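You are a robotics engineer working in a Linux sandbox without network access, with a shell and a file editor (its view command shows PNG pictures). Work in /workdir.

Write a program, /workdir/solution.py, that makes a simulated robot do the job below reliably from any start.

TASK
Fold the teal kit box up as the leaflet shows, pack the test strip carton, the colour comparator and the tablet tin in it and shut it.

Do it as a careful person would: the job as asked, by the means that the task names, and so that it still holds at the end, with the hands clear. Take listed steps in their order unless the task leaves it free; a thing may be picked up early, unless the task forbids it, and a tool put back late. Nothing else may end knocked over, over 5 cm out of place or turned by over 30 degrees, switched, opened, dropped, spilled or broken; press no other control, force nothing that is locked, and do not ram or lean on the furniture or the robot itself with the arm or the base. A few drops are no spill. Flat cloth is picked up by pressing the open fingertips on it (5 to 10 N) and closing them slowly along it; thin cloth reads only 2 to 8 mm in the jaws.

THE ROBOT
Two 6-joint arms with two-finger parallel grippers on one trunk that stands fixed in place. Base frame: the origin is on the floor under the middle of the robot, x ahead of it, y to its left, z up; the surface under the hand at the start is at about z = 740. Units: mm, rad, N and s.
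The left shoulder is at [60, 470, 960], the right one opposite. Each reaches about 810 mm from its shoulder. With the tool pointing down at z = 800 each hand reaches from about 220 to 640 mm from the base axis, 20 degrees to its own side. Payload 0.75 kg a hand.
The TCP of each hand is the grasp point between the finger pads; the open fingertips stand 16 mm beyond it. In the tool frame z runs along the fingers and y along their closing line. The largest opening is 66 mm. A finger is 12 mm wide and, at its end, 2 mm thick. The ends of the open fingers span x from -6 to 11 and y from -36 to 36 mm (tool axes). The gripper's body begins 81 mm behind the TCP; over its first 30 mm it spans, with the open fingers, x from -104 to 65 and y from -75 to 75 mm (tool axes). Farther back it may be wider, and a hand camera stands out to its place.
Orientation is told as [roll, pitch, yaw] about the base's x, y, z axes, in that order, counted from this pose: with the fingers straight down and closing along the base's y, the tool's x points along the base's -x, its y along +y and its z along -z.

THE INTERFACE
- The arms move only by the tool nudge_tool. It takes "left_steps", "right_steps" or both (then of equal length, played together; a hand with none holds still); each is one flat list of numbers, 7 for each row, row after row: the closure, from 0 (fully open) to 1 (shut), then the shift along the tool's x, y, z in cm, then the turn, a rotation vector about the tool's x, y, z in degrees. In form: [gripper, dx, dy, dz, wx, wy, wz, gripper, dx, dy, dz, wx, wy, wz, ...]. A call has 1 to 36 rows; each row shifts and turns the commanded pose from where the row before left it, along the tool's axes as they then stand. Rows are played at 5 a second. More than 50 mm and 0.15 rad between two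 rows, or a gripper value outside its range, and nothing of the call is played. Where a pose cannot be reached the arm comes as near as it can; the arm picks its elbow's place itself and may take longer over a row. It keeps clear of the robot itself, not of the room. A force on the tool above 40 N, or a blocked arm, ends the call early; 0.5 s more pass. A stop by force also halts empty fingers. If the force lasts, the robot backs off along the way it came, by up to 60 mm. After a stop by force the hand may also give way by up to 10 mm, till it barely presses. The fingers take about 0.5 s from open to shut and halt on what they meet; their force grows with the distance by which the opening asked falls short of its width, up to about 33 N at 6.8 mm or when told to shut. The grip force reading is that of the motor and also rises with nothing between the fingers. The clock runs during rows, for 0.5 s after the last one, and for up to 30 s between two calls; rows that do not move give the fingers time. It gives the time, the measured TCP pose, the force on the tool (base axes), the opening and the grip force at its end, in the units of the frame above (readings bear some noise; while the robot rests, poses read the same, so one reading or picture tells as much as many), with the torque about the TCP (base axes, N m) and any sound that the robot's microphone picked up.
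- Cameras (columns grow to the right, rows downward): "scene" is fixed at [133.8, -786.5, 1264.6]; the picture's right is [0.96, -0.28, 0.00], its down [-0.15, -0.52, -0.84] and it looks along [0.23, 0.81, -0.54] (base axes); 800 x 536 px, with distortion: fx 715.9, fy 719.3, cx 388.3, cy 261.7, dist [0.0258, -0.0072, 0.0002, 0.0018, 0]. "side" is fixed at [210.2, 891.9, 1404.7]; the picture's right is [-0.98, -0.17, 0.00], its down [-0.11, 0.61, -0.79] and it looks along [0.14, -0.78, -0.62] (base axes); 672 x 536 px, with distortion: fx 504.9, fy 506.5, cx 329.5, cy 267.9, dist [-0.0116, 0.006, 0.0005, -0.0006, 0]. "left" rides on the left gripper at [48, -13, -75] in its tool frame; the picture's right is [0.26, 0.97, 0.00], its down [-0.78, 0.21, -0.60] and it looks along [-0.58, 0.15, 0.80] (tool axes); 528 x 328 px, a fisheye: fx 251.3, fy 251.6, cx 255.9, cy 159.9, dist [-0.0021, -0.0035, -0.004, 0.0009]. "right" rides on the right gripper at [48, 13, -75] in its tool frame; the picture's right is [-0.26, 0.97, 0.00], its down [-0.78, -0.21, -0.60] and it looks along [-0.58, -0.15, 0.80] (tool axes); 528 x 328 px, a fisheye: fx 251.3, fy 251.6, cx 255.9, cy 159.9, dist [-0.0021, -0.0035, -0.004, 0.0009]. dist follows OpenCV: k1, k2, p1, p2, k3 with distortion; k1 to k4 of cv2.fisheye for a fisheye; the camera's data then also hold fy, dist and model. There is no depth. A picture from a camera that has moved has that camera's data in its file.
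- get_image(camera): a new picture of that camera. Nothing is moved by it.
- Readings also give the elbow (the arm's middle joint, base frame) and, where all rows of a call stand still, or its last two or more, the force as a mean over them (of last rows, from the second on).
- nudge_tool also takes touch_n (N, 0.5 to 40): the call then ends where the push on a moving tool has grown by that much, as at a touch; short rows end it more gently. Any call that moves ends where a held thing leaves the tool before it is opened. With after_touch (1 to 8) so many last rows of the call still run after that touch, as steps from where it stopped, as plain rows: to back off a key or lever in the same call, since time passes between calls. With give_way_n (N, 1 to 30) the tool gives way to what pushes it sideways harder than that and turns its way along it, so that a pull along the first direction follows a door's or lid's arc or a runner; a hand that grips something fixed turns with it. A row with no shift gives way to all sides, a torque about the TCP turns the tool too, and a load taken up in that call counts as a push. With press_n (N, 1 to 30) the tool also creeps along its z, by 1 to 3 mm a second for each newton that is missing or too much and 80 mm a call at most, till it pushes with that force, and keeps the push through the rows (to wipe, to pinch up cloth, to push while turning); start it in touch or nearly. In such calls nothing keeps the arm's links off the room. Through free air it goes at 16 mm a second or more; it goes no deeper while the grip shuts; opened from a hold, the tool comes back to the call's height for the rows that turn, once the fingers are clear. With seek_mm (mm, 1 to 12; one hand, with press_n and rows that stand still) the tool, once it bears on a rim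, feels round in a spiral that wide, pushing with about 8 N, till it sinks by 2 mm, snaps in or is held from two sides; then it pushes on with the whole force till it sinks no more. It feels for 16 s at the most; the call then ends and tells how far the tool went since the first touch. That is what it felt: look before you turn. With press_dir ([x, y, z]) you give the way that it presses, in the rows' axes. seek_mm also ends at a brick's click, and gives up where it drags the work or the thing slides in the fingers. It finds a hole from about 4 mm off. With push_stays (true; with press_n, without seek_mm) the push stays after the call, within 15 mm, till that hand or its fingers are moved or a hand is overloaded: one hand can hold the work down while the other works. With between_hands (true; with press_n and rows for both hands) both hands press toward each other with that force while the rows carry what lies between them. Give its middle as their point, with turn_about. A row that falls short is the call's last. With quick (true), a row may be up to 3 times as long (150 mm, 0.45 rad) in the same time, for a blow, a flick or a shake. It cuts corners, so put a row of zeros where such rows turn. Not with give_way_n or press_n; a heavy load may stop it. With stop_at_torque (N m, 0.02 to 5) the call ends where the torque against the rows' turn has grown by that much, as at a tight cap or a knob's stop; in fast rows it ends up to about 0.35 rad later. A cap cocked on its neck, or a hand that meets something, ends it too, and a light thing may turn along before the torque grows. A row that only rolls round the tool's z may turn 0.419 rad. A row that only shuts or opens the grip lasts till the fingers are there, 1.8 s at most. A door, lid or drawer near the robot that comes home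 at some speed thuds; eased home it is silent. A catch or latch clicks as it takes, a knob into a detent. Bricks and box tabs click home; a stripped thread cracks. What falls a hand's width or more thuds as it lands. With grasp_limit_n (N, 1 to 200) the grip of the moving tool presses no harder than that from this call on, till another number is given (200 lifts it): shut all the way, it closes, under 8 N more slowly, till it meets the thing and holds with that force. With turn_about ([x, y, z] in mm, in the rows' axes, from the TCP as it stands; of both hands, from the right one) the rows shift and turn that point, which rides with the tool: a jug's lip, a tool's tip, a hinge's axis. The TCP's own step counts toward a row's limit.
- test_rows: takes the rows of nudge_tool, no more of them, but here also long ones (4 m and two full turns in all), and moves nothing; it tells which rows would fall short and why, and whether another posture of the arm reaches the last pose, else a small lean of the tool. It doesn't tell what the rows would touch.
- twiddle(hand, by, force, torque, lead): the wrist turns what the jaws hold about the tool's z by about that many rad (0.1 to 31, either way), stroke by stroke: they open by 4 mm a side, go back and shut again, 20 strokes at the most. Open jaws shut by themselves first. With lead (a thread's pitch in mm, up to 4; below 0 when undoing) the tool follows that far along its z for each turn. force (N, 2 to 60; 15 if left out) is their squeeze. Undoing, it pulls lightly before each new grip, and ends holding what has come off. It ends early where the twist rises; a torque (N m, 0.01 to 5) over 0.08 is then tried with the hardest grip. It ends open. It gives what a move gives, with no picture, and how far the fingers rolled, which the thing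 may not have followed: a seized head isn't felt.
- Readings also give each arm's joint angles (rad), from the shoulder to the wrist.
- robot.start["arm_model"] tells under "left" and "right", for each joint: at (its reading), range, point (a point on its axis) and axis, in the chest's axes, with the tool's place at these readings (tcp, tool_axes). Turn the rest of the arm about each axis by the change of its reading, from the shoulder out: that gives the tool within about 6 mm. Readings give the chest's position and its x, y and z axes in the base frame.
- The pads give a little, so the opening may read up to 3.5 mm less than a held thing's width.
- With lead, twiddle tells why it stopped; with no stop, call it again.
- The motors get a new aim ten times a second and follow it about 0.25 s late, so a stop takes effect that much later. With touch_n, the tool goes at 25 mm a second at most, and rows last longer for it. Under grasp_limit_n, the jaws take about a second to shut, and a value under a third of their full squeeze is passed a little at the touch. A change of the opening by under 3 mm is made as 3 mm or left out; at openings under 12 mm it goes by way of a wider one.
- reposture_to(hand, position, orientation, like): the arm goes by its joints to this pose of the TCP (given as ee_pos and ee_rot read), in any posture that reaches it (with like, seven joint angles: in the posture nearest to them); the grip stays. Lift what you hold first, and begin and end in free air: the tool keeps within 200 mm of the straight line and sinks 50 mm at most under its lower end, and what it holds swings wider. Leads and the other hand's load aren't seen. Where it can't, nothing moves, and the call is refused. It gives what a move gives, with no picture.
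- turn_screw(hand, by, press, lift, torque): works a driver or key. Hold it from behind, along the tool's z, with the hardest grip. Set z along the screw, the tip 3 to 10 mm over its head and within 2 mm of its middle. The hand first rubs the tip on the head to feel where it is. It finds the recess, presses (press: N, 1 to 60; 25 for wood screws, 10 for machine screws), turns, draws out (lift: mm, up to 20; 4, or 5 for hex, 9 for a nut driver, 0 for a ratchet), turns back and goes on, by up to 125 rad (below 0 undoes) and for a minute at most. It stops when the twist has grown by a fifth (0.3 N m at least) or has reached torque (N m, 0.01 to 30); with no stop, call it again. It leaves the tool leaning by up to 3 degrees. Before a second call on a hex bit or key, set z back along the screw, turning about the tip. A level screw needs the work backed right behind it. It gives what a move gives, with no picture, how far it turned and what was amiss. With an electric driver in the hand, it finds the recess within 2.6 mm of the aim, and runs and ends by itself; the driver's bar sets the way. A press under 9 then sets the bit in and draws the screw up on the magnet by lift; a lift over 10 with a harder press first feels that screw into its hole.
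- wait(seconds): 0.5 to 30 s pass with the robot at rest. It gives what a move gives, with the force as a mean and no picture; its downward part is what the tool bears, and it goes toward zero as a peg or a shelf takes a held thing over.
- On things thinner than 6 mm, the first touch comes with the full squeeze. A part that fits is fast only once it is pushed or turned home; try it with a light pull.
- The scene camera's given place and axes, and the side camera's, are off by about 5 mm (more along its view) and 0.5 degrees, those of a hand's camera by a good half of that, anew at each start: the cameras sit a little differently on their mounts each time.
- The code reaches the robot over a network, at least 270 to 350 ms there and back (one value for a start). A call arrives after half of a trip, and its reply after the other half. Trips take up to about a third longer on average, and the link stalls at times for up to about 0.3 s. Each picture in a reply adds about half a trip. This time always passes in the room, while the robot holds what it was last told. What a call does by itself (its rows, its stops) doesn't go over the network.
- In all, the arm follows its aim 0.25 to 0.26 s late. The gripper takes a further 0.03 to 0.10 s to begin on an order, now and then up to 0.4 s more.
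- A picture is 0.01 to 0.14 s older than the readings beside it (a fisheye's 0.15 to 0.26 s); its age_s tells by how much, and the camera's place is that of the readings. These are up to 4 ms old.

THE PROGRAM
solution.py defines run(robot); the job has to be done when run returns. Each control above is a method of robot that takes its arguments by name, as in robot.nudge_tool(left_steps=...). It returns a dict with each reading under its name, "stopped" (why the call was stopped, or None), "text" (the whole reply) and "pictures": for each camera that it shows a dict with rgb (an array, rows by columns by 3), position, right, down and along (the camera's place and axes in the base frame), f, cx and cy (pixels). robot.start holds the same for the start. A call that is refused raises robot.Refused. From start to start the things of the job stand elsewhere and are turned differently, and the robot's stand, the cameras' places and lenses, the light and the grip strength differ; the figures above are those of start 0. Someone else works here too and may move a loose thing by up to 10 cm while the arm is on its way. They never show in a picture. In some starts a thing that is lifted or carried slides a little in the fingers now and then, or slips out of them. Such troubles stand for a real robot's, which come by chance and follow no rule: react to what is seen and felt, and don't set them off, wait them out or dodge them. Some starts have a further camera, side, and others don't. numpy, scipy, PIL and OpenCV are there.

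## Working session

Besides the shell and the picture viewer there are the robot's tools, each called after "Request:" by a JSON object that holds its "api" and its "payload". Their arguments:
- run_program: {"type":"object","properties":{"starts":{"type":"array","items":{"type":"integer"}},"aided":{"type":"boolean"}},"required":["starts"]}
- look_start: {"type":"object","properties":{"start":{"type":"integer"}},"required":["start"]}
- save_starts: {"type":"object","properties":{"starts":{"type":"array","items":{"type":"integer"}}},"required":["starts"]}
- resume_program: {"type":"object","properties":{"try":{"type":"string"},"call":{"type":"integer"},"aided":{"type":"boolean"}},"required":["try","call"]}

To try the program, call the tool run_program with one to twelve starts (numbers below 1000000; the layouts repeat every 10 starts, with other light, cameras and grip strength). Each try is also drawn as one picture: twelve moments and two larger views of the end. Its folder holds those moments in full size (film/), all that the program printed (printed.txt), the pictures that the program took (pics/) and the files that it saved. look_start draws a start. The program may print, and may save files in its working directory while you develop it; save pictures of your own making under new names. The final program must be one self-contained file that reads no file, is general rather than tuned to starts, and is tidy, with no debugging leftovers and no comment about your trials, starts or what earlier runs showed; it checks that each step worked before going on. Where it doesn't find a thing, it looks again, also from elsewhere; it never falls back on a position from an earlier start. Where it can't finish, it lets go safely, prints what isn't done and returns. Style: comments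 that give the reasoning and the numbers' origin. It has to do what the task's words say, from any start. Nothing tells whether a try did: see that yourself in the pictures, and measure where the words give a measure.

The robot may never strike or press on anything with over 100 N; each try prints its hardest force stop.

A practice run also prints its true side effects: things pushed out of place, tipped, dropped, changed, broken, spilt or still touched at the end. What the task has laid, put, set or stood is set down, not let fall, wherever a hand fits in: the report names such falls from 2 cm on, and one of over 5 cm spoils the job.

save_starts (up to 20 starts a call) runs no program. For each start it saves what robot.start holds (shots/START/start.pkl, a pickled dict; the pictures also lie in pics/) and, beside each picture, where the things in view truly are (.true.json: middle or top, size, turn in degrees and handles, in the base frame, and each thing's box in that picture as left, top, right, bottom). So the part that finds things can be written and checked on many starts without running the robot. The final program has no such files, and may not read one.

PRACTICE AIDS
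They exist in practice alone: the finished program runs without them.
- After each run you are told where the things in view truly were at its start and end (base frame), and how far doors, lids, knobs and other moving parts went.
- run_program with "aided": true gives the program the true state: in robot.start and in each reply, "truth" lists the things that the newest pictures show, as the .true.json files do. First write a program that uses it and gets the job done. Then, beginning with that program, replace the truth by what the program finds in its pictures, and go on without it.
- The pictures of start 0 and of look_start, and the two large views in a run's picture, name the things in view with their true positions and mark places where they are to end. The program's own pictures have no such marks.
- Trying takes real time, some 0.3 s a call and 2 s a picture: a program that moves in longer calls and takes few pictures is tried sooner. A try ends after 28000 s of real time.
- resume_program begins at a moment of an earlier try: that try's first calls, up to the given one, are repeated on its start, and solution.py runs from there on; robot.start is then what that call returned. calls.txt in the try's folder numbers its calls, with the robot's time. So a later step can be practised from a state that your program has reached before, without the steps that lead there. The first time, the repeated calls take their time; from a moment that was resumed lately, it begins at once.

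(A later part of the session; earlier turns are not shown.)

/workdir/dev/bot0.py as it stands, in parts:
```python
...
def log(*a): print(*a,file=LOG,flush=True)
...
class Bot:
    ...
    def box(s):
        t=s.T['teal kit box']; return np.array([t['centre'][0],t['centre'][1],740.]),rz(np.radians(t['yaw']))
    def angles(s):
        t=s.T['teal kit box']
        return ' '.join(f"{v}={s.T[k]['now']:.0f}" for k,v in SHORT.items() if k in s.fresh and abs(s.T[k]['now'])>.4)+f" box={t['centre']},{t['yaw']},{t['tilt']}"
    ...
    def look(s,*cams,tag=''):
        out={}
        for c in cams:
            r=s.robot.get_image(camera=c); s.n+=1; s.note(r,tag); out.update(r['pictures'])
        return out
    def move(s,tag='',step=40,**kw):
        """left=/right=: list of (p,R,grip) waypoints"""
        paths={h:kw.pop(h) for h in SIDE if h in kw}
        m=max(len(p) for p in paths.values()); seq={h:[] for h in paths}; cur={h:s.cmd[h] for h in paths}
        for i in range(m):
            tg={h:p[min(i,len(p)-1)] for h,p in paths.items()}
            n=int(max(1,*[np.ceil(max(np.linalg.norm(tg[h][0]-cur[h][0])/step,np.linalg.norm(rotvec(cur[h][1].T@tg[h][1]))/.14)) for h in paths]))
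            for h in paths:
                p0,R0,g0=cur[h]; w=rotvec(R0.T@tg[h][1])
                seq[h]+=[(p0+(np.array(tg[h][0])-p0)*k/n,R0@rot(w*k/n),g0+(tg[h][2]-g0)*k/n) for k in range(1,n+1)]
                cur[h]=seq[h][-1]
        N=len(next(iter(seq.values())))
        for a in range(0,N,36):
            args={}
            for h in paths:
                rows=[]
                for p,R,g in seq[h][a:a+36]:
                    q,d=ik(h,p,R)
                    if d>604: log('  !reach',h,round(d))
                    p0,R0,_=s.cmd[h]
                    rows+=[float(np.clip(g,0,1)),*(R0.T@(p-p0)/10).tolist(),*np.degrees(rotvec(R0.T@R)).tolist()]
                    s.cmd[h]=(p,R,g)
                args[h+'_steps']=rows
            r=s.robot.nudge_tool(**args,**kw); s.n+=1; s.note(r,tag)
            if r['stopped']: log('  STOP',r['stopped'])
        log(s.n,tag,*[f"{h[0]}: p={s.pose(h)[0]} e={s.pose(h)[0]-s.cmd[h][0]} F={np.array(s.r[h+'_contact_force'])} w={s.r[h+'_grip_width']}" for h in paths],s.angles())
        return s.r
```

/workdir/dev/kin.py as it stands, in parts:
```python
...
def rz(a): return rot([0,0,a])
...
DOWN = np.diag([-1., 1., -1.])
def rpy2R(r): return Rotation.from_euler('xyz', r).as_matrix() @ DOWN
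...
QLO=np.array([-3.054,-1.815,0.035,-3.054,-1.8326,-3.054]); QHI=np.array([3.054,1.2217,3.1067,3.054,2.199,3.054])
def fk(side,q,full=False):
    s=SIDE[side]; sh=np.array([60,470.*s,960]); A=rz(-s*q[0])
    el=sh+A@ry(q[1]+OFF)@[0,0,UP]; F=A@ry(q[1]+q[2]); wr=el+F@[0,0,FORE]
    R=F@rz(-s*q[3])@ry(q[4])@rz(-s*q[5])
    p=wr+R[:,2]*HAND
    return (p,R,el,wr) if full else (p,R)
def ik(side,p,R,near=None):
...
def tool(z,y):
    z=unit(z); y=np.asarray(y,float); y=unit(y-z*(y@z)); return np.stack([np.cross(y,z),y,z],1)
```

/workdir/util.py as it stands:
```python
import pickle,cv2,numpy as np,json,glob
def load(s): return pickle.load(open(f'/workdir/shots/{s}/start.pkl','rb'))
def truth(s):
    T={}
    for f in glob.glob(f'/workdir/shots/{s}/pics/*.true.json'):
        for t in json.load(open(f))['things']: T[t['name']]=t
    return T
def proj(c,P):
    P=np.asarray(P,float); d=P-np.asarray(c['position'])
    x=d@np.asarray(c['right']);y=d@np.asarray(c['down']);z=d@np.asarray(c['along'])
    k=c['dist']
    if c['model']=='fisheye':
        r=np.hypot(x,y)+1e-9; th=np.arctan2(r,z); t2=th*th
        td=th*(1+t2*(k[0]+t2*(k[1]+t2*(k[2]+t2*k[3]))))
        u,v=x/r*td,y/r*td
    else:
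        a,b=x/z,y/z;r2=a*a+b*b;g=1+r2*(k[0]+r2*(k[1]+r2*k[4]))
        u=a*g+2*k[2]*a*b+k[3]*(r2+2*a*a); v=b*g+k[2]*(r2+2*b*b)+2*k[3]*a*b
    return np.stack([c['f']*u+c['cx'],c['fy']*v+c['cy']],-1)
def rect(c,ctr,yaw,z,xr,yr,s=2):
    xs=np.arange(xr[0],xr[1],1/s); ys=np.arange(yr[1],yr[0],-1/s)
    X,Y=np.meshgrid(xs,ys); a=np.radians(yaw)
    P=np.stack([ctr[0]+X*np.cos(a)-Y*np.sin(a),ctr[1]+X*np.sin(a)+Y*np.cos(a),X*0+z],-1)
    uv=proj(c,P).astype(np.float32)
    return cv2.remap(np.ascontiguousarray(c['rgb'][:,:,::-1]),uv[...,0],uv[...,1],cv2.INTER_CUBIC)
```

```bash
cd /workdir; cut -c1-110 runs/003_start2/log.txt | head -20; cat >> util.py <<'E'
import sys; sys.path.insert(0,'/workdir/dev')
def lastrun(): return sorted(glob.glob('/workdir/runs/*'),key=lambda s:int(s.split('/')[-1].split('_')[0]))[-1].split('/')[-1]
def rec(run=None):
    run=run or lastrun()
    if isinstance(run,int): run=glob.glob(f'/workdir/runs/{run:03d}_*')[0].split('/')[-1]
    return pickle.load(open(f'/workdir/runs/{run}/rec.pkl','rb'))
def sheet(ims,cols,out='/workdir/v/a.png',size=None):
    size=size or (max(i.shape[1] for i in ims),max(i.shape[0] for i in ims))
    o=[]
    for i in ims:
        k=min(size[0]/i.shape[1],size[1]/i.shape[0]); i=cv2.resize(i,None,fx=k,fy=k,interpolation=cv2.INTER_AREA if k<1 else cv2.INTER_CUBIC)[:size[1],:size[0]]
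        t=np.zeros((size[1],size[0],3),np.uint8); t[:i.shape[0],:i.shape[1]]=i; o.append(t)
    while len(o)%cols: o.append(o[0]*0)
    cv2.imwrite(out,np.vstack([np.hstack(o[i:i+cols]) for i in range(0,len(o),cols)]))
def bgr(c): return np.ascontiguousarray(c['rgb'][:,:,::-1])
E
python3 -c "
from util import *
R=rec(3)
ims=[bgr(e['pics'][c]) for e in R[1:] if e['pics'] for c in e['pics'] if c!='scene']
sheet(ims[:6]+ims[14:20],3)
ims=[bgr(e['pics'][c]) for e in R[1:] if e['pics'] for c in e['pics'] if c=='scene']
sheet(ims[2:6],2,'v/b.png')
"
```

```text
1  l: p=[330.9 377.4 950.5] e=[ 0.9 -2.6  0.5] F=[ 6.3 -3.5  0.5] w=66.0  box=[346.0, -6.0, 741.0],5.0,0
2  r: p=[367.  -71.6 806.5] e=[ 1.5 -3.   2.4] F=[-3.3 -4.6  2.5] w=66.0  box=[346.0, -6.0, 741.0],5.0,0
5  r: p=[ 361.8 -109.7  825.3] e=[  0.8  41.6 -29.1] F=[ 4.5  6.3 -4.6] w=29.4  box=[346.0, -6.0, 741.0],5.0,0
7  r: p=[ 491.  -106.4  834. ] e=[ 92.4 -80.4 -39. ] F=[-7.4 -6.   2.1] w=66.0  box=[346.0, -6.0, 741.0],5.0,0
9  r: p=[395.3 -29.5 817.1] e=[80.3 66.6 14.3] F=[1.3 0.4 0.4] w=0.0  box=[346.0, -6.0, 741.0],5.0,0
11  r: p=[ 427.4 -113.7  864.9] e=[ 65.1 -24.6 -34.8] F=[ 5.9  6.1 -3.1] w=66.0  box=[346.0, -6.0, 741.0],5.0,
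14  r: p=[419.4 -80.5 795.6] e=[ 46.1   9.5 -17.9] F=[-5.4 -5.   4.2] w=0.0  box=[346.0, -6.0, 741.0],5.0,0
16  r: p=[ 338.  -128.1  867.6] e=[ -4.9  52.  -25.8] F=[ 5.6  4.3 -3.5] w=66.0  box=[346.0, -6.0, 741.0],5.0,
18  r: p=[423.8 -78.1 824.8] e=[ 64.7   2.7 -14.4] F=[-6.6 -4.3  1.9] w=0.0  box=[346.0, -6.0, 741.0],5.0,0
20  r: p=[326.  -70.7 887.7] e=[43.4 99.2  9. ] F=[ 3.9  7.1 -2.4] w=66.0  box=[346.0, -6.0, 741.0],5.0,0
23  r: p=[444.4 -41.1 852.5] e=[124.    6.    7.5] F=[-7.8 -6.1  1. ] w=0.0  box=[346.0, -6.0, 741.0],5.0,0
25  r: p=[440.3 -32.5 819.7] e=[109.6  23.2  10.6] F=[-2.9 -3.5  2.7] w=66.0  box=[346.0, -6.0, 741.0],5.0,0
27  r: p=[308.  -68.7 840.9] e=[  8.1 120.9   4.4] F=[ 5.5  6.5 -3.6] w=0.0  box=[346.0, -6.0, 741.0],5.0,0
29  r: p=[ 316.8 -102.6  833.3] e=[-19.3  89.2 -16.7] F=[ 3.   5.8 -3.9] w=66.0  box=[346.0, -6.0, 741.0],5.0,
32  r: p=[ 424.7 -146.1  824.4] e=[ 12.4 -43.3 -51.4] F=[-6.6 -4.   0.9] w=0.0  box=[346.0, -6.0, 741.0],5.0,0
34  r: p=[ 155.4 -216.5  910.7] e=[-174.6  163.5  -39.3] F=[ 3.   4.6 -0.9] w=66.0  box=[346.0, -6.0, 741.0],5
35  l: p=[329.3 215.5 872.6] e=[-2.9  3.3  1.5] F=[-5.4  6.   0.5] w=66.0  box=[346.0, -6.0, 741.0],5.0,0
38  l: p=[410.1 248.1 806.7] e=[ 1.  -6.1  5.2] F=[ 1.7 -2.5  2.5] w=0.0  box=[346.0, -6.0, 741.0],5.0,0
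40  l: p=[294.9 253.9 889.1] e=[ 2.6 -1.2  0.1] F=[ 6.2 -4.4 -1.6] w=65.7  box=[346.0, -6.0, 741.0],5.0,0
42  l: p=[385.2 244.5 827. ] e=[-5.1 -1.7  0.4] F=[-5.9  3.1  1.3] w=0.0  box=[346.0, -6.0, 741.0],5.0,0
```

View /workdir/v/a.png

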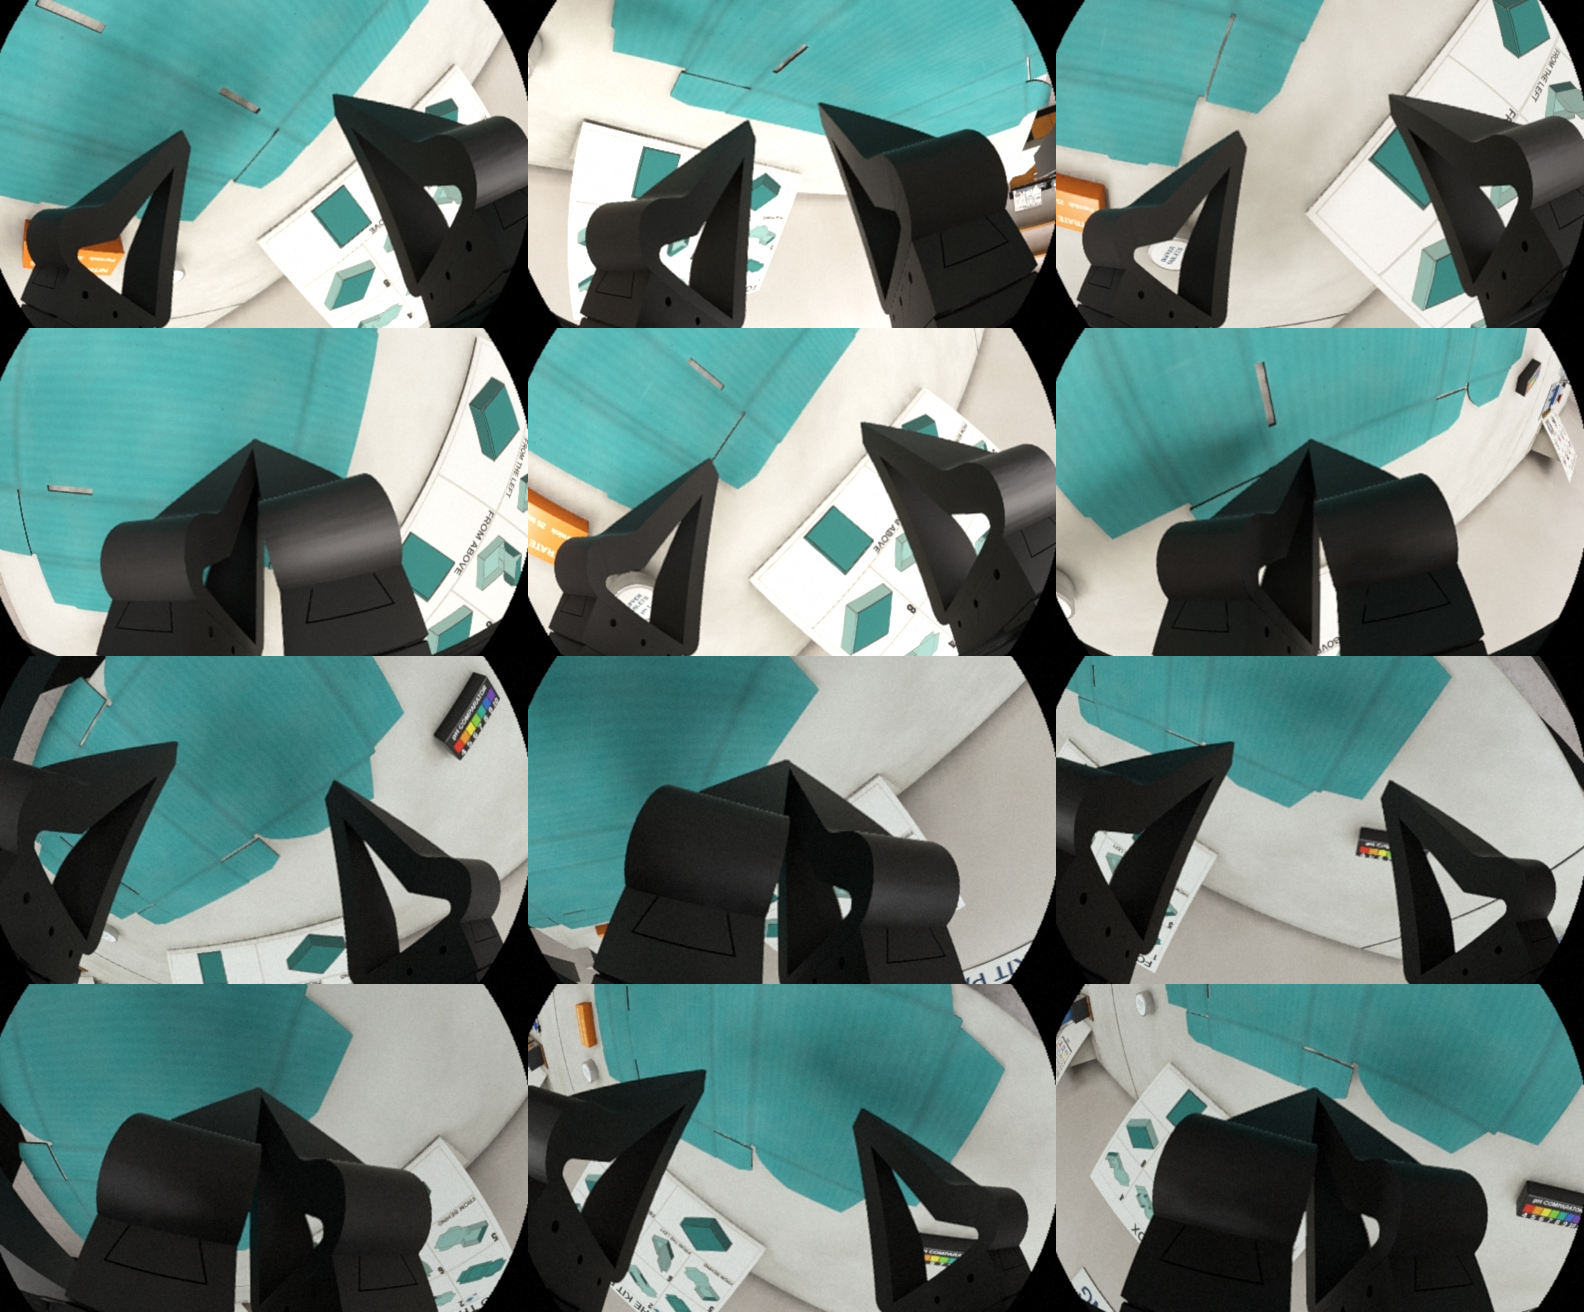

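View /workdir/v/b.png

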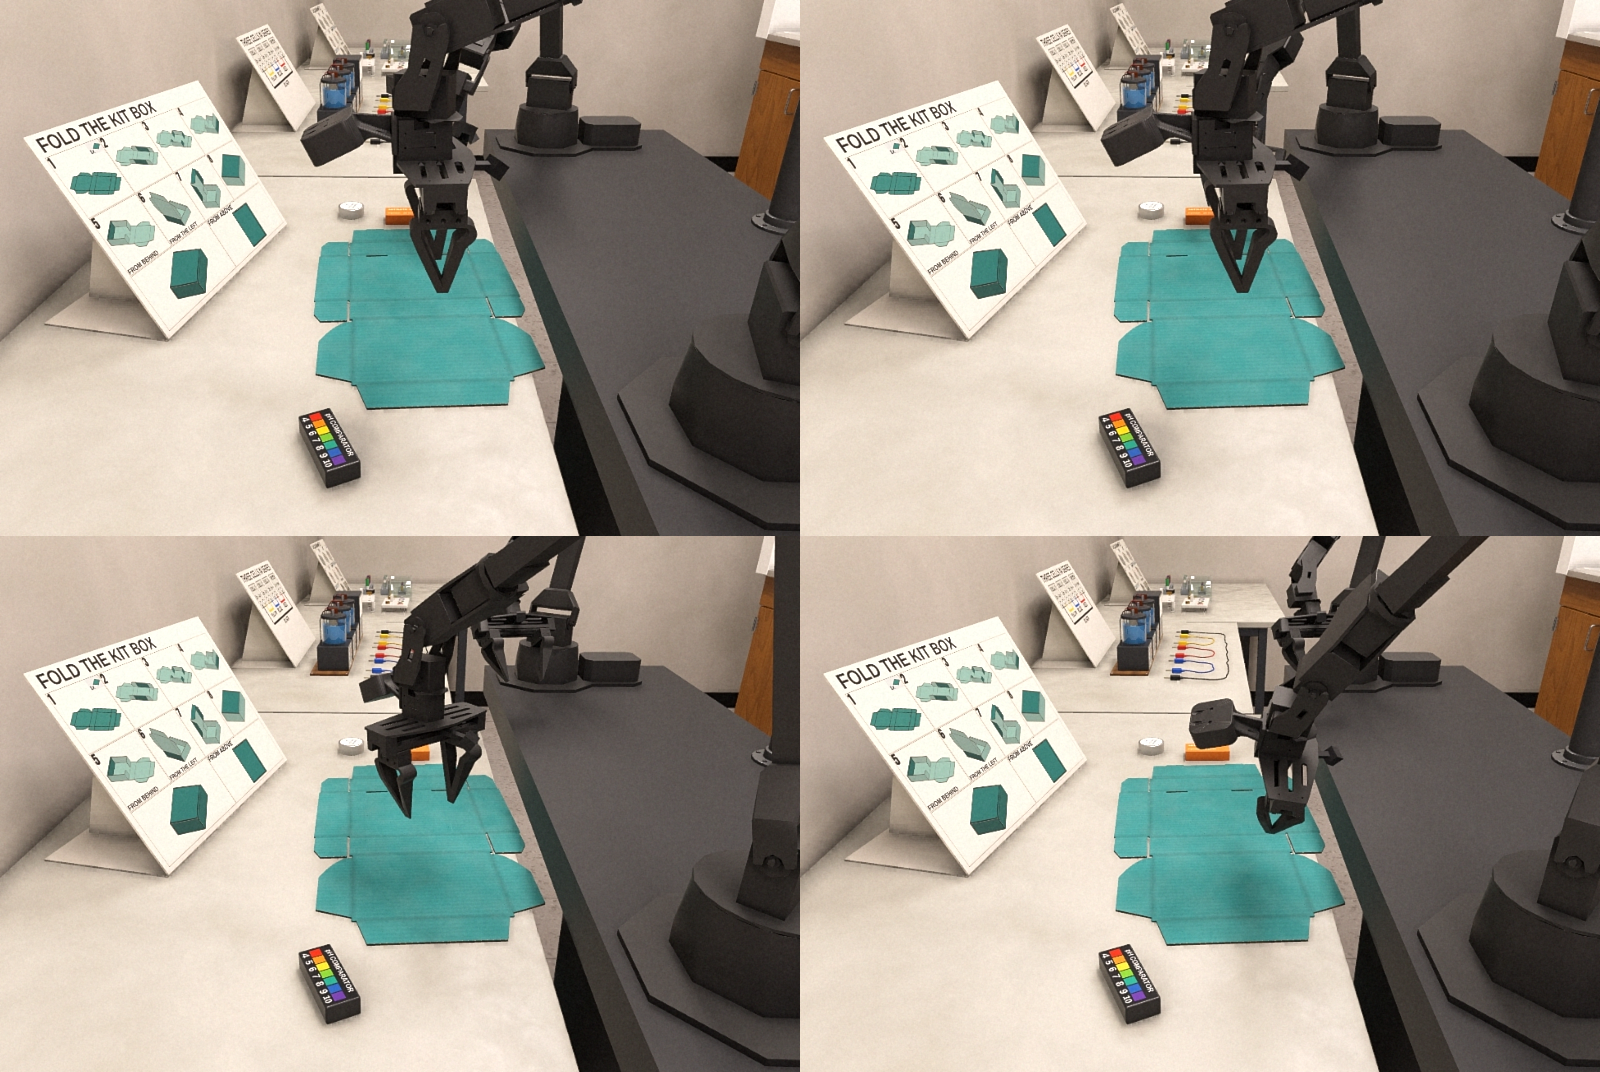

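```bash
cd /workdir; python3 -c "
from util import *
from kin import *
np.set_printoptions(precision=2,suppress=True,linewidth=200)
R=rec(3); base=set(R[1]['r'])
for e in R:
  if e['pics']: continue
  x={k:v for k,v in e['r'].items() if k not in base and 'joints allow' not in k and 'mean force' not in k}
  h='right' if e['n']<35 else 'left'
  print(e['n'],x,np.delete(e['r'][h+'_joint angles'],2),ik(h,*e['cmd'][h][:2])[0],e['r']['time_s'])
" | cut -c1-500
```

```text
1 {} [0.71 0.15 1.51 0.   1.5  0.71] [ 0.71  0.15  1.52 -0.    1.5   0.71] 2.1
2 {} [ 1.01  0.52  1.85 -0.75  0.37  2.13] [ 1.02  0.52  1.85 -0.76  0.36  2.13] 4.3
5 {'right hand out of reach, approached as far as the arm can': "row 11 (row 11: the arm can't take that pose from this posture; short by 3.0 mm and 0.087 rad)"} [ 0.88  0.36  2.11 -1.34  0.02  1.23] [ 0.71  0.24  2.12  0.71  0.36 -2.27] 8.4
7 {} [ 0.72  0.62  1.48 -0.1   0.61  1.54] [ 0.98  0.5   1.62 -0.39  0.49  0.72] 12.3
9 {} [0.92 0.63 1.53 0.02 0.57 1.87] [ 1.04  0.41  2.01 -0.47  0.34  1.14] 14.5
11 {} [0.68 0.38 1.89 0.74 0.34 0.46] [ 0.82  0.3   1.79  0.32  0.67 -0.32] 16.8
14 {} [ 0.73  0.6   1.74  0.69  0.39 -0.07] [ 0.86  0.51  1.75  0.12  0.58 -0.75] 19.7
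16 {} [0.83 0.24 2.01 0.26 0.5  0.8 ] [ 0.82  0.1   2.08 -0.08  0.61 -0.23] 21.8
18 {} [0.65 0.63 1.56 0.73 0.77 0.45] [ 0.9   0.57  1.5   0.03  1.   -0.04] 23.9
20 {} [ 1.07  0.31  1.83 -0.36  0.63  0.88] [ 1.02 -0.01  2.39 -0.75  0.25 -0.08] 26.9
23 {} [ 0.68  0.7   1.32  0.62  0.88 -0.76] [ 1.01  0.57  1.47  0.02  1.02 -1.33] 29.9
25 {} [0.72 0.74 1.37 0.63 0.74 0.9 ] [0.99 0.6  1.57 0.01 0.84 0.34] 33.9
27 {} [1.01 0.38 1.86 0.02 0.54 2.75] [ 0.95  0.14  2.3  -0.44  0.36  1.81] 37.1
29 {} [0.94 0.33 2.02 0.11 0.37 2.6 ] [ 0.8   0.15  2.21 -0.08  0.39  1.33] 38.7
32 {} [0.62 0.46 1.84 0.55 0.51 1.35] [ 0.81  0.43  1.63 -0.    0.76  0.69] 41.5
34 {} [ 0.88 -0.35  2.59  0.79  0.67  1.5 ] [ 0.32 -0.17  2.14  0.    1.17  0.32] 44.6
35 {} [ 0.75  0.22  1.95  0.01  0.98 -0.2 ] [ 0.76  0.23  1.93  0.    0.99 -0.21] 46.9
38 {} [ 0.68  0.33  2.32 -2.11  0.29  1.38] [ 0.68  0.33  2.34 -2.14  0.31  1.4 ] 50.2
40 {} [ 0.8  -0.11  2.34 -0.15  0.64  1.06] [ 0.8  -0.11  2.34 -0.14  0.65  1.06] 53.9
42 {} [ 0.61  0.26  2.1  -0.    0.53 -0.98] [ 0.6   0.27  2.09 -0.02  0.53 -0.98] 57.9
44 {} [ 0.74 -0.02  2.42  0.65  0.39  0.08] [ 0.74 -0.03  2.43  0.64  0.39  0.1 ] 61.6
47 {} [0.64 0.14 2.1  0.6  0.45 0.1 ] [0.63 0.15 2.09 0.59 0.44 0.1 ] 64.2
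49 {} [0.87 0.21 1.87 0.   0.95 0.67] [ 0.88  0.22  1.86 -0.01  0.96  0.68] 66.3
51 {} [ 0.78  0.48  1.81  0.15  0.49 -0.44] [ 0.77  0.49  1.8   0.15  0.49 -0.45] 69.1
53 {} [ 0.71  0.3   2.15  0.36  0.15 -0.73] [ 0.7   0.29  2.16  0.34  0.15 -0.71] 71.0
56 {} [ 0.76  0.31  2.01 -0.18  0.25  1.1 ] [ 0.76  0.32  2.   -0.21  0.25  1.14] 74.7
58 {} [ 0.73  0.24  2.25 -0.14  0.43 -0.35] [ 0.73  0.23  2.26 -0.16  0.43 -0.36] 78.2
60 {} [ 1.    0.33  2.05 -0.03  0.64 -0.33] [ 1.    0.34  2.04 -0.03  0.65 -0.34] 80.2
62 {} [ 0.78  0.49  1.48  0.09  1.   -0.26] [ 0.78  0.49  1.48  0.09  0.99 -0.26] 82.8
65 {} [ 0.64  0.11  2.09  0.04  0.83 -1.05] [ 0.64  0.1   2.1   0.03  0.83 -1.05] 85.7
```

```bash
cd /workdir/dev; python3 - <<'E'
import re
s=open('bot0.py').read()
s=s.replace("if d>604: log('  !reach',h,round(d))","if d>604 or abs(q[4])<.15 or (q<QLO).any() or (q>QHI).any(): log('  !reach',h,round(d),np.round(q*57.3))")
s=s.replace("            if r['stopped']: log('  STOP',r['stopped'])","            if r['stopped']: log('  STOP',r['stopped'])\n            for k in r:\n                if not (k.startswith(('left_','right_','chest')) or 'joints allow' in k or k in ('stopped','text','time_s','truth','pictures')): log('  NOTE',k,r[k])")
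s+='''
def tipp(tip,R,y=0.):
    """TCP that puts the fingertip point (y across) at tip"""
    return np.asarray(tip,float)-R@[0,y,16.]
'''
open('bot0.py','w').write(s)
E
cat > /workdir/solution.py <<'E'
import sys; sys.path.insert(0,'/workdir/dev')
from bot0 import *
def run(robot):
    b=Bot(robot)
    o,B=b.box(); W=lambda x,y,z: o+B@[x,y,z]
    RL=tool([.2,-.35,-1],[1,1,0])
    RR=B@tool([-.14,.25,-1],[-1,0,0])
    b.move(left=[(tipp(W(20,60,60),RL),RL,1)],right=[(tipp(W(170,-65,60),RR,-33),RR,0)])
    b.look('left','right')
    b.move(left=[(tipp(W(20,60,-20),RL),RL,1)],right=[(tipp(W(170,-65,-10),RR,-33),RR,0)],step=15)
    b.look('right')
    for x,z in ((160,-10),(152,-10),(146,-10),(146,5),(146,15),(144,25),(138,35),(125,50),(110,55)):
        b.move(right=[(tipp(W(x,-65,z),RR,-33),RR,0)],step=5,tag=f'{x},{z}')
        b.look('right')
        log('   ',b.angles())
    b.move(right=[(tipp(W(160,-65,70),RR,-33),RR,0)],step=10)
    b.look('right','scene');log('   ',b.angles())
E
cat > /workdir/sh.py <<'E'
from util import *
import sys
R=rec(); cams=sys.argv[1].split(','); sl=eval('slice('+(sys.argv[2] if len(sys.argv)>2 else 'None')+')'); cols=int(sys.argv[3]) if len(sys.argv)>3 else 3
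ims=[]
for e in R[1:]:
    for c,p in (e['pics'] or {}).items():
        if c in cams:
            i=bgr(p); cv2.putText(i,f"{e['n']} {c} {e['tag']}",(5,22),0,.7,(0,0,255),2); ims.append(i)
sheet(ims[sl],cols)
E
```

```text
(no output)
```

Request:
{"api": "run_program", "payload": {"starts": [0], "aided": true}}

```text
start 0: the program ran to its end; ended at 28 s after 26 calls; force stops 0; side effects: kit box is still touched; picture: runs/004_start0/film.png
truly, at the start (base frame, mm): teal kit box middle [334.0, 2.0, 741.0], turned -17.0 degrees; test strip carton middle [312.0, -346.0, 750.0], turned 74.0 degrees; teal kit box inside top [334.0, 4.0, 743.0], turned -17.0 degrees; colour comparator middle [425.0, 517.0, 751.0], turned 155.0 degrees; tablet tin middle [423.0, -353.0, 750.0], turned -89.0 degrees; teal kit box lid middle [395.0, 204.0, 741.0], turned to 0.0 degrees (shut 90.0, open 0.0); teal kit box back wall middle [365.0, 106.0, 741.0], turned to -0.0 degrees (shut 90.0, open 0.0); teal kit box left lid wing middle [284.0, 242.0, 741.0], turned to 0.0 degrees (shut 90.0, open 0.0); teal kit box right lid wing middle [509.0, 173.0, 741.0], turned to 0.0 degrees (shut 90.0, open 0.0); teal kit box lid flap middle [424.0, 298.0, 741.0], turned to 0.0 degrees (shut 90.0, open 0.0); teal kit box left back ear middle [243.0, 143.0, 741.0], turned to 0.0 degrees (shut 90.0, open 0.0); teal kit box right back ear middle [487.0, 68.0, 741.0], turned to 0.0 degrees (shut 90.0, open 0.0); teal kit box wall top middle [293.0, -130.0, 741.0], turned to -0.0 degrees (shut 90.0, open 0.0); teal kit box inner wall middle [284.0, -158.0, 741.0], turned to -0.0 degrees (shut 90.0, open 0.0); teal kit box front wall middle [302.0, -101.0, 741.0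], turned to -0.0 degrees (shut 90.0, open 0.0); teal kit box left side middle [211.0, 40.0, 741.0], turned to 0.0 degrees (shut 90.0, open 0.0)
truly, at the end (base frame, mm): teal kit box middle [337.0, -10.0, 741.0], turned -19.0 degrees; test strip carton middle [312.0, -346.0, 750.0], turned 74.0 degrees; teal kit box inside top [337.0, -8.0, 743.0], turned -19.0 degrees; colour comparator middle [425.0, 517.0, 751.0], turned 155.0 degrees; tablet tin middle [423.0, -353.0, 750.0], turned -89.0 degrees; teal kit box back wall middle [372.0, 93.0, 742.0], turned to 0.2 degrees (shut 90.0, open 0.0); teal kit box right side middle [458.0, -52.0, 742.0], turned to 0.1 degrees (shut 90.0, open 0.0); teal kit box right front ear middle [423.0, -153.0, 742.0], turned to 0.3 degrees (shut 90.0, open 0.0); teal kit box right back ear middle [493.0, 50.0, 742.0], turned to 0.2 degrees (shut 90.0, open 0.0); teal kit box lid middle [406.0, 190.0, 742.0], turned to -0.2 degrees (shut 90.0, open 0.0); teal kit box left back ear middle [251.0, 134.0, 742.0], turned to 0.2 degrees (shut 90.0, open 0.0); teal kit box front wall middle [302.0, -112.0, 742.0], turned to 0.1 degrees (shut 90.0, open 0.0); teal kit box left side middle [216.0, 32.0, 742.0], turned to 0.2 degrees (shut 90.0, open 0.0); teal kit box wall top middle [292.0, -140.0, 742.0], turned to -0.0 degrees (shut 90.0, open 0.0); teal kit box right lid wing middle [518.0, 155.0, 742.0], turned to 0.0 degrees (shut 90.0, open 0.0); teal kit box inner wall middle [282.0, -168.0, 742.0], turned to -0.0 degrees (shut 90.0, open 0.0)
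truly, parts that move: teal kit box lid turns from 90 (shut) to 0 (open) degrees: 0 at the start, -0.2 to 0 on the way, -0.2 at the end; teal kit box back wall turns from 90 (shut) to 0 (open) degrees: -0 at the start, -0 to 0.2 on the way, 0.2 at the end; teal kit box left lid wing turns from 90 (shut) to 0 (open) degrees: 0 at the start, 0 to 0 on the way, 0 at the end; teal kit box right lid wing turns from 90 (shut) to 0 (open) degrees: 0 at the start, 0 to 0 on the way, 0 at the end; teal kit box lid flap turns from 90 (shut) to 0 (open) degrees: 0 at the start, 0 to 0 on the way, 0 at the end; teal kit box left back ear turns from 90 (shut) to 0 (open) degrees: 0 at the start, 0 to 0.2 on the way, 0.2 at the end; teal kit box right back ear turns from 90 (shut) to 0 (open) degrees: 0 at the start, 0 to 0.2 on the way, 0.2 at the end; teal kit box wall top turns from 90 (shut) to 0 (open) degrees: -0 at the start, -0 to -0 on the way, -0 at the end
```

```bash
cd /workdir; cat runs/$(ls runs | tail -1)/log.txt; python3 sh.py left,right 0,12
```

```text
1  l: p=[371.6  58.7 819.6] e=[ 3.9 -0.   4.8] F=[-0.2  0.4  1.2] w=0.0 r: p=[ 442.3 -105.1  820.2] e=[-4.6  0.5  0.5] F=[-7.5 -5.1  1.1] w=66.0  box=[334.0, 2.0, 741.0],-17.0,0
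4  l: p=[377.8  49.1 762.4] e=[10.1 -9.6 27.6] F=[-8.6 11.4 25.9] w=0.0 r: p=[ 447.2 -101.8  760.2] e=[ 0.3  3.8 10.5] F=[-5.1 -4.7 11.3] w=65.4  box=[339.0, -6.0, 741.0],-17.0,0
6 160,-10 r: p=[ 446.9 -101.9  759.8] e=[ 9.5  0.8 10.1] F=[ 4.   1.1 10.3] w=65.7  box=[339.0, -6.0, 741.0],-17.0,0
     box=[339.0, -7.0, 741.0],-17.0,0
8 152,-10 r: p=[ 446.4 -101.7  759.5] e=[16.7 -1.3  9.8] F=[10.9  3.5  5.4] w=66.0  box=[340.0, -7.0, 741.0],-17.0,0
     box=[340.0, -7.0, 741.0],-17.0,0
10 146,-10 r: p=[ 444.1 -102.   759.4] e=[20.1 -3.4  9.7] F=[11.9  4.7  3.5] w=66.0  box=[340.0, -7.0, 741.0],-17.0,0
     box=[340.0, -7.0, 741.0],-17.0,0
12 146,5 r: p=[ 437.1 -105.8  760.1] e=[13.1 -7.2 -4.6] F=[11.5  4.1 -4.2] w=66.0  box=[338.0, -8.0, 741.0],-18.0,0
     box=[338.0, -9.0, 741.0],-18.0,0
14 146,15 r: p=[ 434.9 -107.7  765.7] e=[10.9 -9.1 -9. ] F=[13.   4.7 -7.5] w=66.0 RS=6 box=[337.0, -9.0, 741.0],-19.0,0
    RS=7 box=[337.0, -9.0, 741.0],-19.0,0
16 144,25 r: p=[420.4 -97.5 776.3] e=[-1.7  0.5 -8.4] F=[ 7.8  6.5 -5.2] w=66.0  box=[337.0, -9.0, 741.0],-19.0,0
     box=[337.0, -9.0, 741.0],-19.0,0
18 138,35 r: p=[416.9 -96.3 786.7] e=[ 0.6 -0.  -8. ] F=[ 8.1  6.5 -4.4] w=66.0  box=[337.0, -10.0, 741.0],-19.0,0
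     box=[337.0, -10.0, 741.0],-19.0,0
20 125,50 r: p=[405.  -92.8 802.9] e=[ 1.1 -0.3 -6.8] F=[ 8.5  5.6 -4. ] w=66.0  box=[337.0, -10.0, 741.0],-19.0,0
     box=[337.0, -10.0, 741.0],-19.0,0
22 110,55 r: p=[390.7 -88.9 808. ] e=[ 1.2 -0.8 -6.7] F=[ 7.8  7.  -3.3] w=66.0  box=[337.0, -10.0, 741.0],-19.0,0
     box=[337.0, -10.0, 741.0],-19.0,0
24  r: p=[ 432.6 -101.1  831.4] e=[-4.8  1.6  1.7] F=[-7.6 -5.6  0.9] w=66.0  box=[337.0, -10.0, 741.0],-19.0,0
     box=[337.0, -10.0, 741.0],-19.0,0
```

View /workdir/v/a.png

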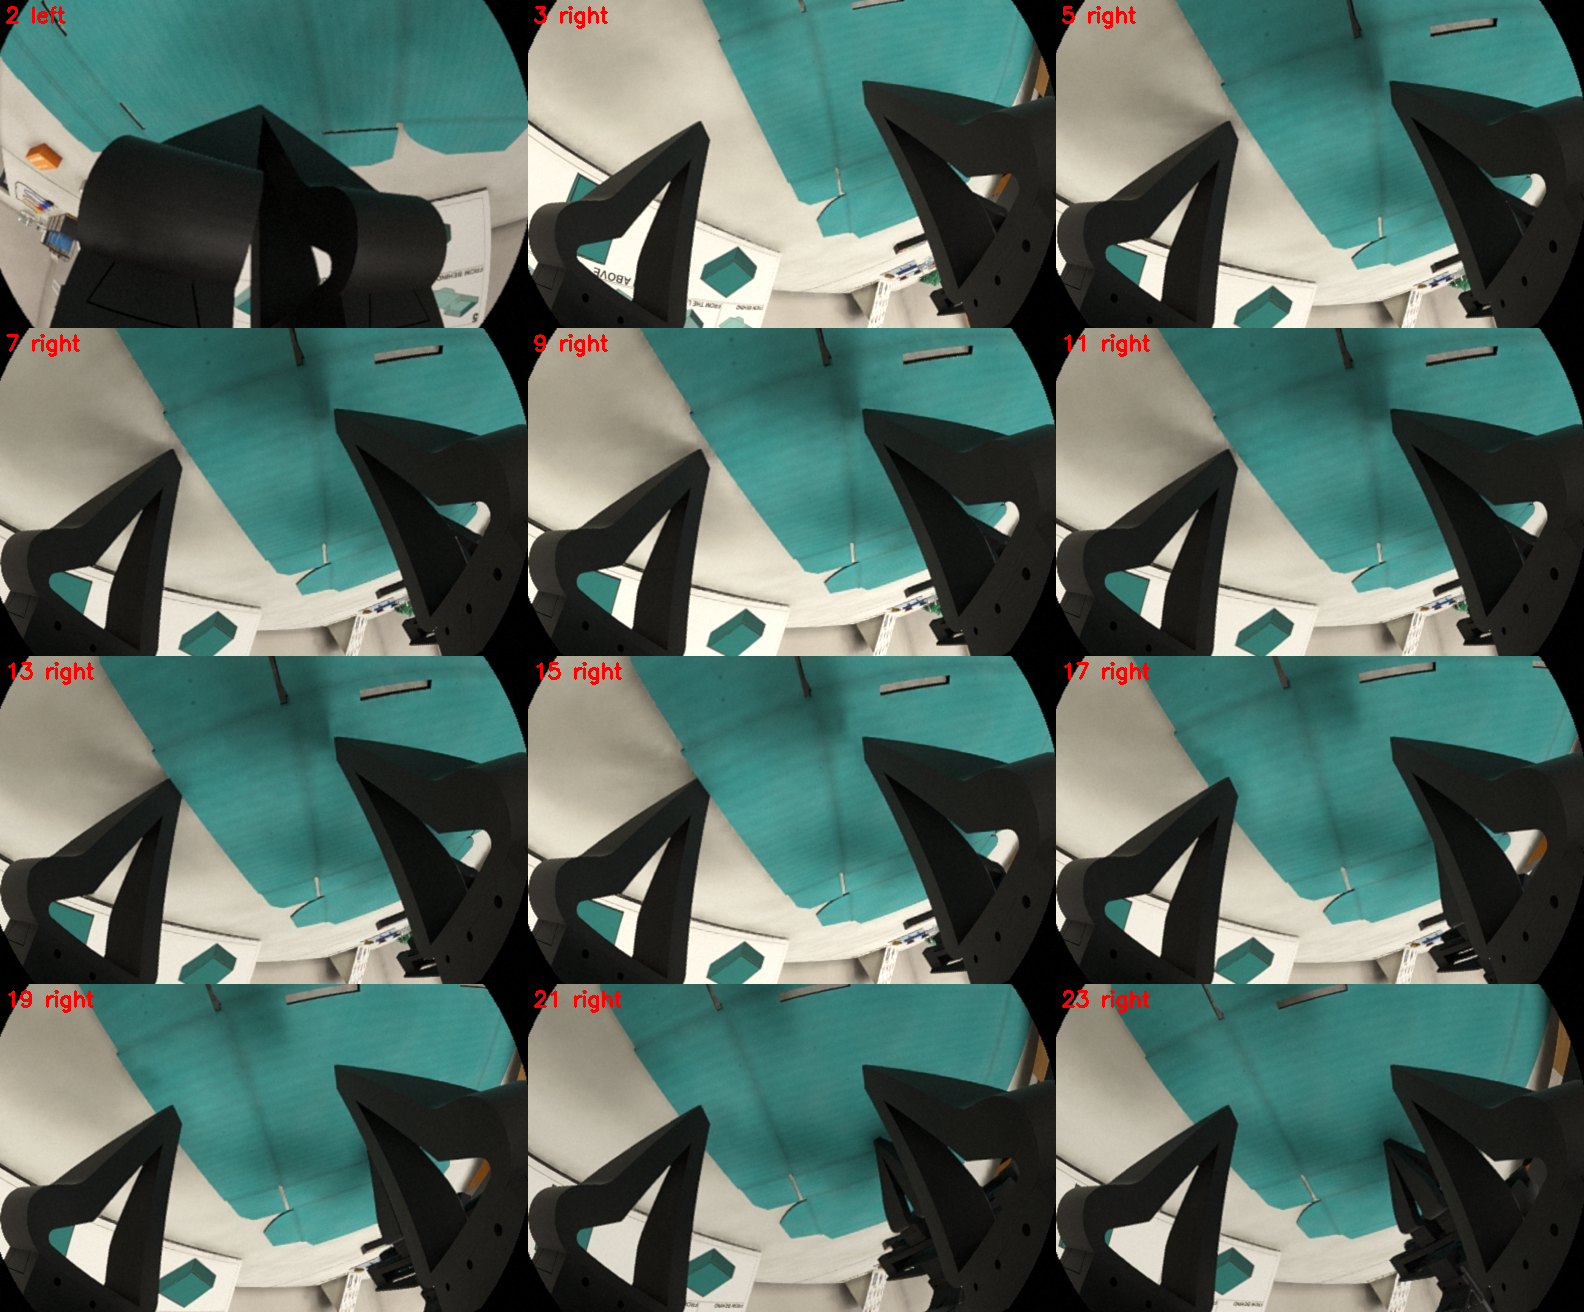

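```bash
cd /workdir; cat >> dev/kin.py <<'E'
def jac(side,q):
    """6x6: TCP shift (mm) and turn (rad) per joint rad"""
    p,R=fk(side,q); J=np.zeros((6,6))
    for i in range(6):
        d=np.array(q,float); d[i]+=1e-4; p2,R2=fk(side,d); S=R2@R.T
        J[:,i]=np.r_[p2-p,S[2,1],S[0,2],S[1,0]]/1e-4
    return J
E
python3 -c "
from util import *
from kin import *
np.set_printoptions(precision=2,suppress=True,linewidth=200)
D=[]
for run,hs in ((3,['left']),(4,['left','right'])):
 for e in rec(run)[1:]:
  if e['pics']: continue
  for h in hs:
    r=e['r'];q=np.delete(r[h+'_joint angles'],2); q=ik(h,r[h+'_ee_pos'],rpy2R(r[h+'_ee_rot']),q)[0]; qc=ik(h,*e['cmd'][h][:2],q)[0]
    J=jac(h,q); tau=J.T@np.r_[np.array(r[h+'_contact_force'])/1000,r[h+'_moment']]
    if run==3 and 3<e['n']<35: continue
    D.append(np.r_[(qc-q)*1000,tau]); print(run,e['n'],h[0],np.round((qc-q)*1000).astype(int),tau)
D=np.array(D)
for j in range(6): print(j,np.polyfit(D[:,j]/1000,D[:,6+j],1),np.corrcoef(D[:,j],D[:,6+j])[0,1])
"
```

```text
3 1 l [ -1  -9  11 -10  -8   3] [ 0.29 -0.16 -2.32  0.23 -1.37  0.07]
3 2 l [ -1  -6   5 -10  -6   7] [ 0.17 -0.16 -2.37  0.2  -1.37  0.08]
3 35 l [  4  16 -19  -7   5  -6] [-0.36  0.57  2.89 -0.06  1.66  0.12]
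3 38 l [ -8  10  12 -36  12  17] [ 0.59 -1.43 -1.81 -0.27  0.17 -0.05]
3 40 l [ 2 -5  5  5  6 -1] [-0.18 -0.11 -2.43 -0.34 -1.42 -0.13]
3 42 l [ -6   8 -12 -17   3   4] [0.22 0.45 2.44 0.19 1.3  0.11]
3 44 l [ 3 -7 10 -9 -2 14] [-0.45 -0.08 -2.1  -0.03 -0.97 -0.13]
3 47 l [ -6  10 -12  -9  -5   4] [ 1.28  0.34  2.5  -0.07  1.35 -0.01]
3 49 l [  4  11 -13  -9   8   5] [-0.02  0.62  2.71 -0.08  1.5  -0.08]
3 51 l [-10  11 -14   3   1 -11] [0.86 0.54 2.92 0.08 1.63 0.01]
3 53 l [-12 -12   9 -32  -2  24] [ 0.51  0.54 -2.08  0.08 -0.84  0.01]
3 56 l [  7  10 -11 -37   5  42] [-0.7   0.43  2.66 -0.16  1.2  -0.12]
3 58 l [  3  -7  12 -19  -3  -1] [-0.29  0.49 -1.89  0.07 -1.05  0.17]
3 60 l [  0  13 -14   7  11  -6] [-0.25  0.49  2.71 -0.21  1.39 -0.13]
3 62 l [-2  1  0 -3 -7  4] [ 0.13  0.5   2.38 -0.16  1.59 -0.1 ]
3 65 l [ -6  -6  10 -11  -5  -6] [ 0.23 -0.24 -2.4   0.26 -1.34  0.1 ]
4 1 l [  2   5  11  20 -11 -20] [-0.05 -0.45 -0.1  -0.03  0.1   0.  ]
4 1 r [ -5   7 -11  -3  -3  -8] [ 0.81  0.84  2.84 -0.1   1.93  0.02]
4 4 l [  1  46  16  26 -13 -25] [  0.01 -10.53  -1.66   0.06   0.78   0.01]
4 4 r [ -4  16   8   1 -18 -12] [-0.15 -4.52 -0.46  0.02  1.15  0.19]
4 6 l [  1  46  17  26 -11 -25] [ -0.45 -10.88  -2.2   -0.03   0.51  -0.02]
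4 6 r [ 11   9  21   1 -10  -2] [-1.03 -6.29 -4.26 -0.07 -1.11 -0.09]
4 8 l [  0  46  16  29 -10 -30] [  0.38 -10.75  -2.21   0.11   0.51   0.01]
4 8 r [21  4 29  4 -2  5] [-2.41 -5.15 -5.55 -0.47 -2.49 -0.33]
4 10 l [  0  46  17  29  -8 -30] [  0.47 -10.48  -2.41   0.18   0.36   0.05]
4 10 r [28  4 28  3  3  7] [-2.38 -4.42 -5.58 -0.35 -2.72 -0.25]
4 12 l [ -3  44  18  22  -4 -21] [  0.44 -10.1   -2.77   0.11   0.11  -0.  ]
4 12 r [ 26 -19  20   3   4   6] [-2.62 -0.38 -3.41 -0.45 -2.61 -0.09]
4 14 l [ -3  44  19  13  -2 -14] [  1.02 -10.39  -3.43   0.17  -0.2   -0.05]
4 14 r [ 26 -25  14   3   5   4] [-2.92  1.15 -3.01 -0.58 -2.81 -0.08]
4 16 l [ -4  43  19  14   1 -15] [  0.17 -10.35  -3.24   0.14  -0.22   0.03]
4 16 r [ -2 -21   8  -2  -1   2] [-0.44  0.69 -2.43 -0.08 -2.02 -0.16]
4 18 l [ -4  43  19  14   1 -15] [  0.24 -10.05  -3.36   0.1   -0.3   -0.01]
4 18 r [  2 -22  12  -5  -2   2] [-0.67  0.36 -2.65  0.06 -2.06 -0.06]
4 20 l [ -4  43  19  14   1 -15] [ -0.32 -10.26  -3.43   0.08  -0.32   0.03]
4 20 r [  3 -19  10  -4  -1   2] [-1.27  0.39 -2.54 -0.07 -2.01 -0.01]
4 22 l [ -4  42  19  15   1 -16] [  0.61 -10.93  -4.18   0.14  -0.56  -0.03]
4 22 r [  4 -20  13  -3  -8   2] [-0.57  0.17 -2.74  0.11 -1.87 -0.05]
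4 24 l [ -4  42  20  15   1 -16] [  0.38 -10.04  -3.33   0.14  -0.28   0.  ]
4 24 r [ -7  10 -13  -5   3  -7] [0.55 0.68 2.78 0.   1.75 0.15]
0 [-96.27  -0.08] -0.9228672293548924
1 [-180.86   -1.18] -0.8755106438234039
2 [-189.97    0.17] -0.9551719277965234
3 [ 1.69 -0.03] 0.13655219857399972
4 [-3.24 -0.28] -0.014877384202346843
5 [-2.46 -0.03] -0.34210710793945986
```

```bash
cd /workdir; cat > solution.py <<'E'
import sys; sys.path.insert(0,'/workdir/dev')
from bot0 import *
def run(robot):
    b=Bot(robot); rng=np.random.default_rng(1)
    h='left'
    R=rz(-.5)@DOWN
    p=np.array([500,340,756.])
    b.move(left=[(p+[0,0,40],R,1)])
    b.move(left=[(p+[0,0,2],R,1)],step=10)
    q0=ik(h,p,R)[0]; J=jac(h,q0); K=np.array([100,230,200,30,40,20.])
    for i in range(40):
        fz=min(4+3*i,rng.uniform(14,24)); F=np.array([*(rng.uniform(-.4,.4,2)*fz*(i>5)),-fz])
        dq=J[:3].T@F/1000/K+np.r_[0,0,0,rng.uniform(-.05,.05,3)]*(i>20)
        b.move(left=[(*fk(h,q0+dq),1)],step=5,tag='press')
    b.move(left=[(p+[0,0,100],R,1)])
    q0=ik(h,p+[0,0,100],R)[0]
    for i in range(30):
        dq=rng.choice([-1,1],6)*np.array([.04,.04,.04,.1,.08,.1])*rng.uniform(.3,1,6)
        b.move(left=[(*fk(h,q0+dq),1)],step=10,tag='free')
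E
cat > /dev/null
```

```text
(no output)
```

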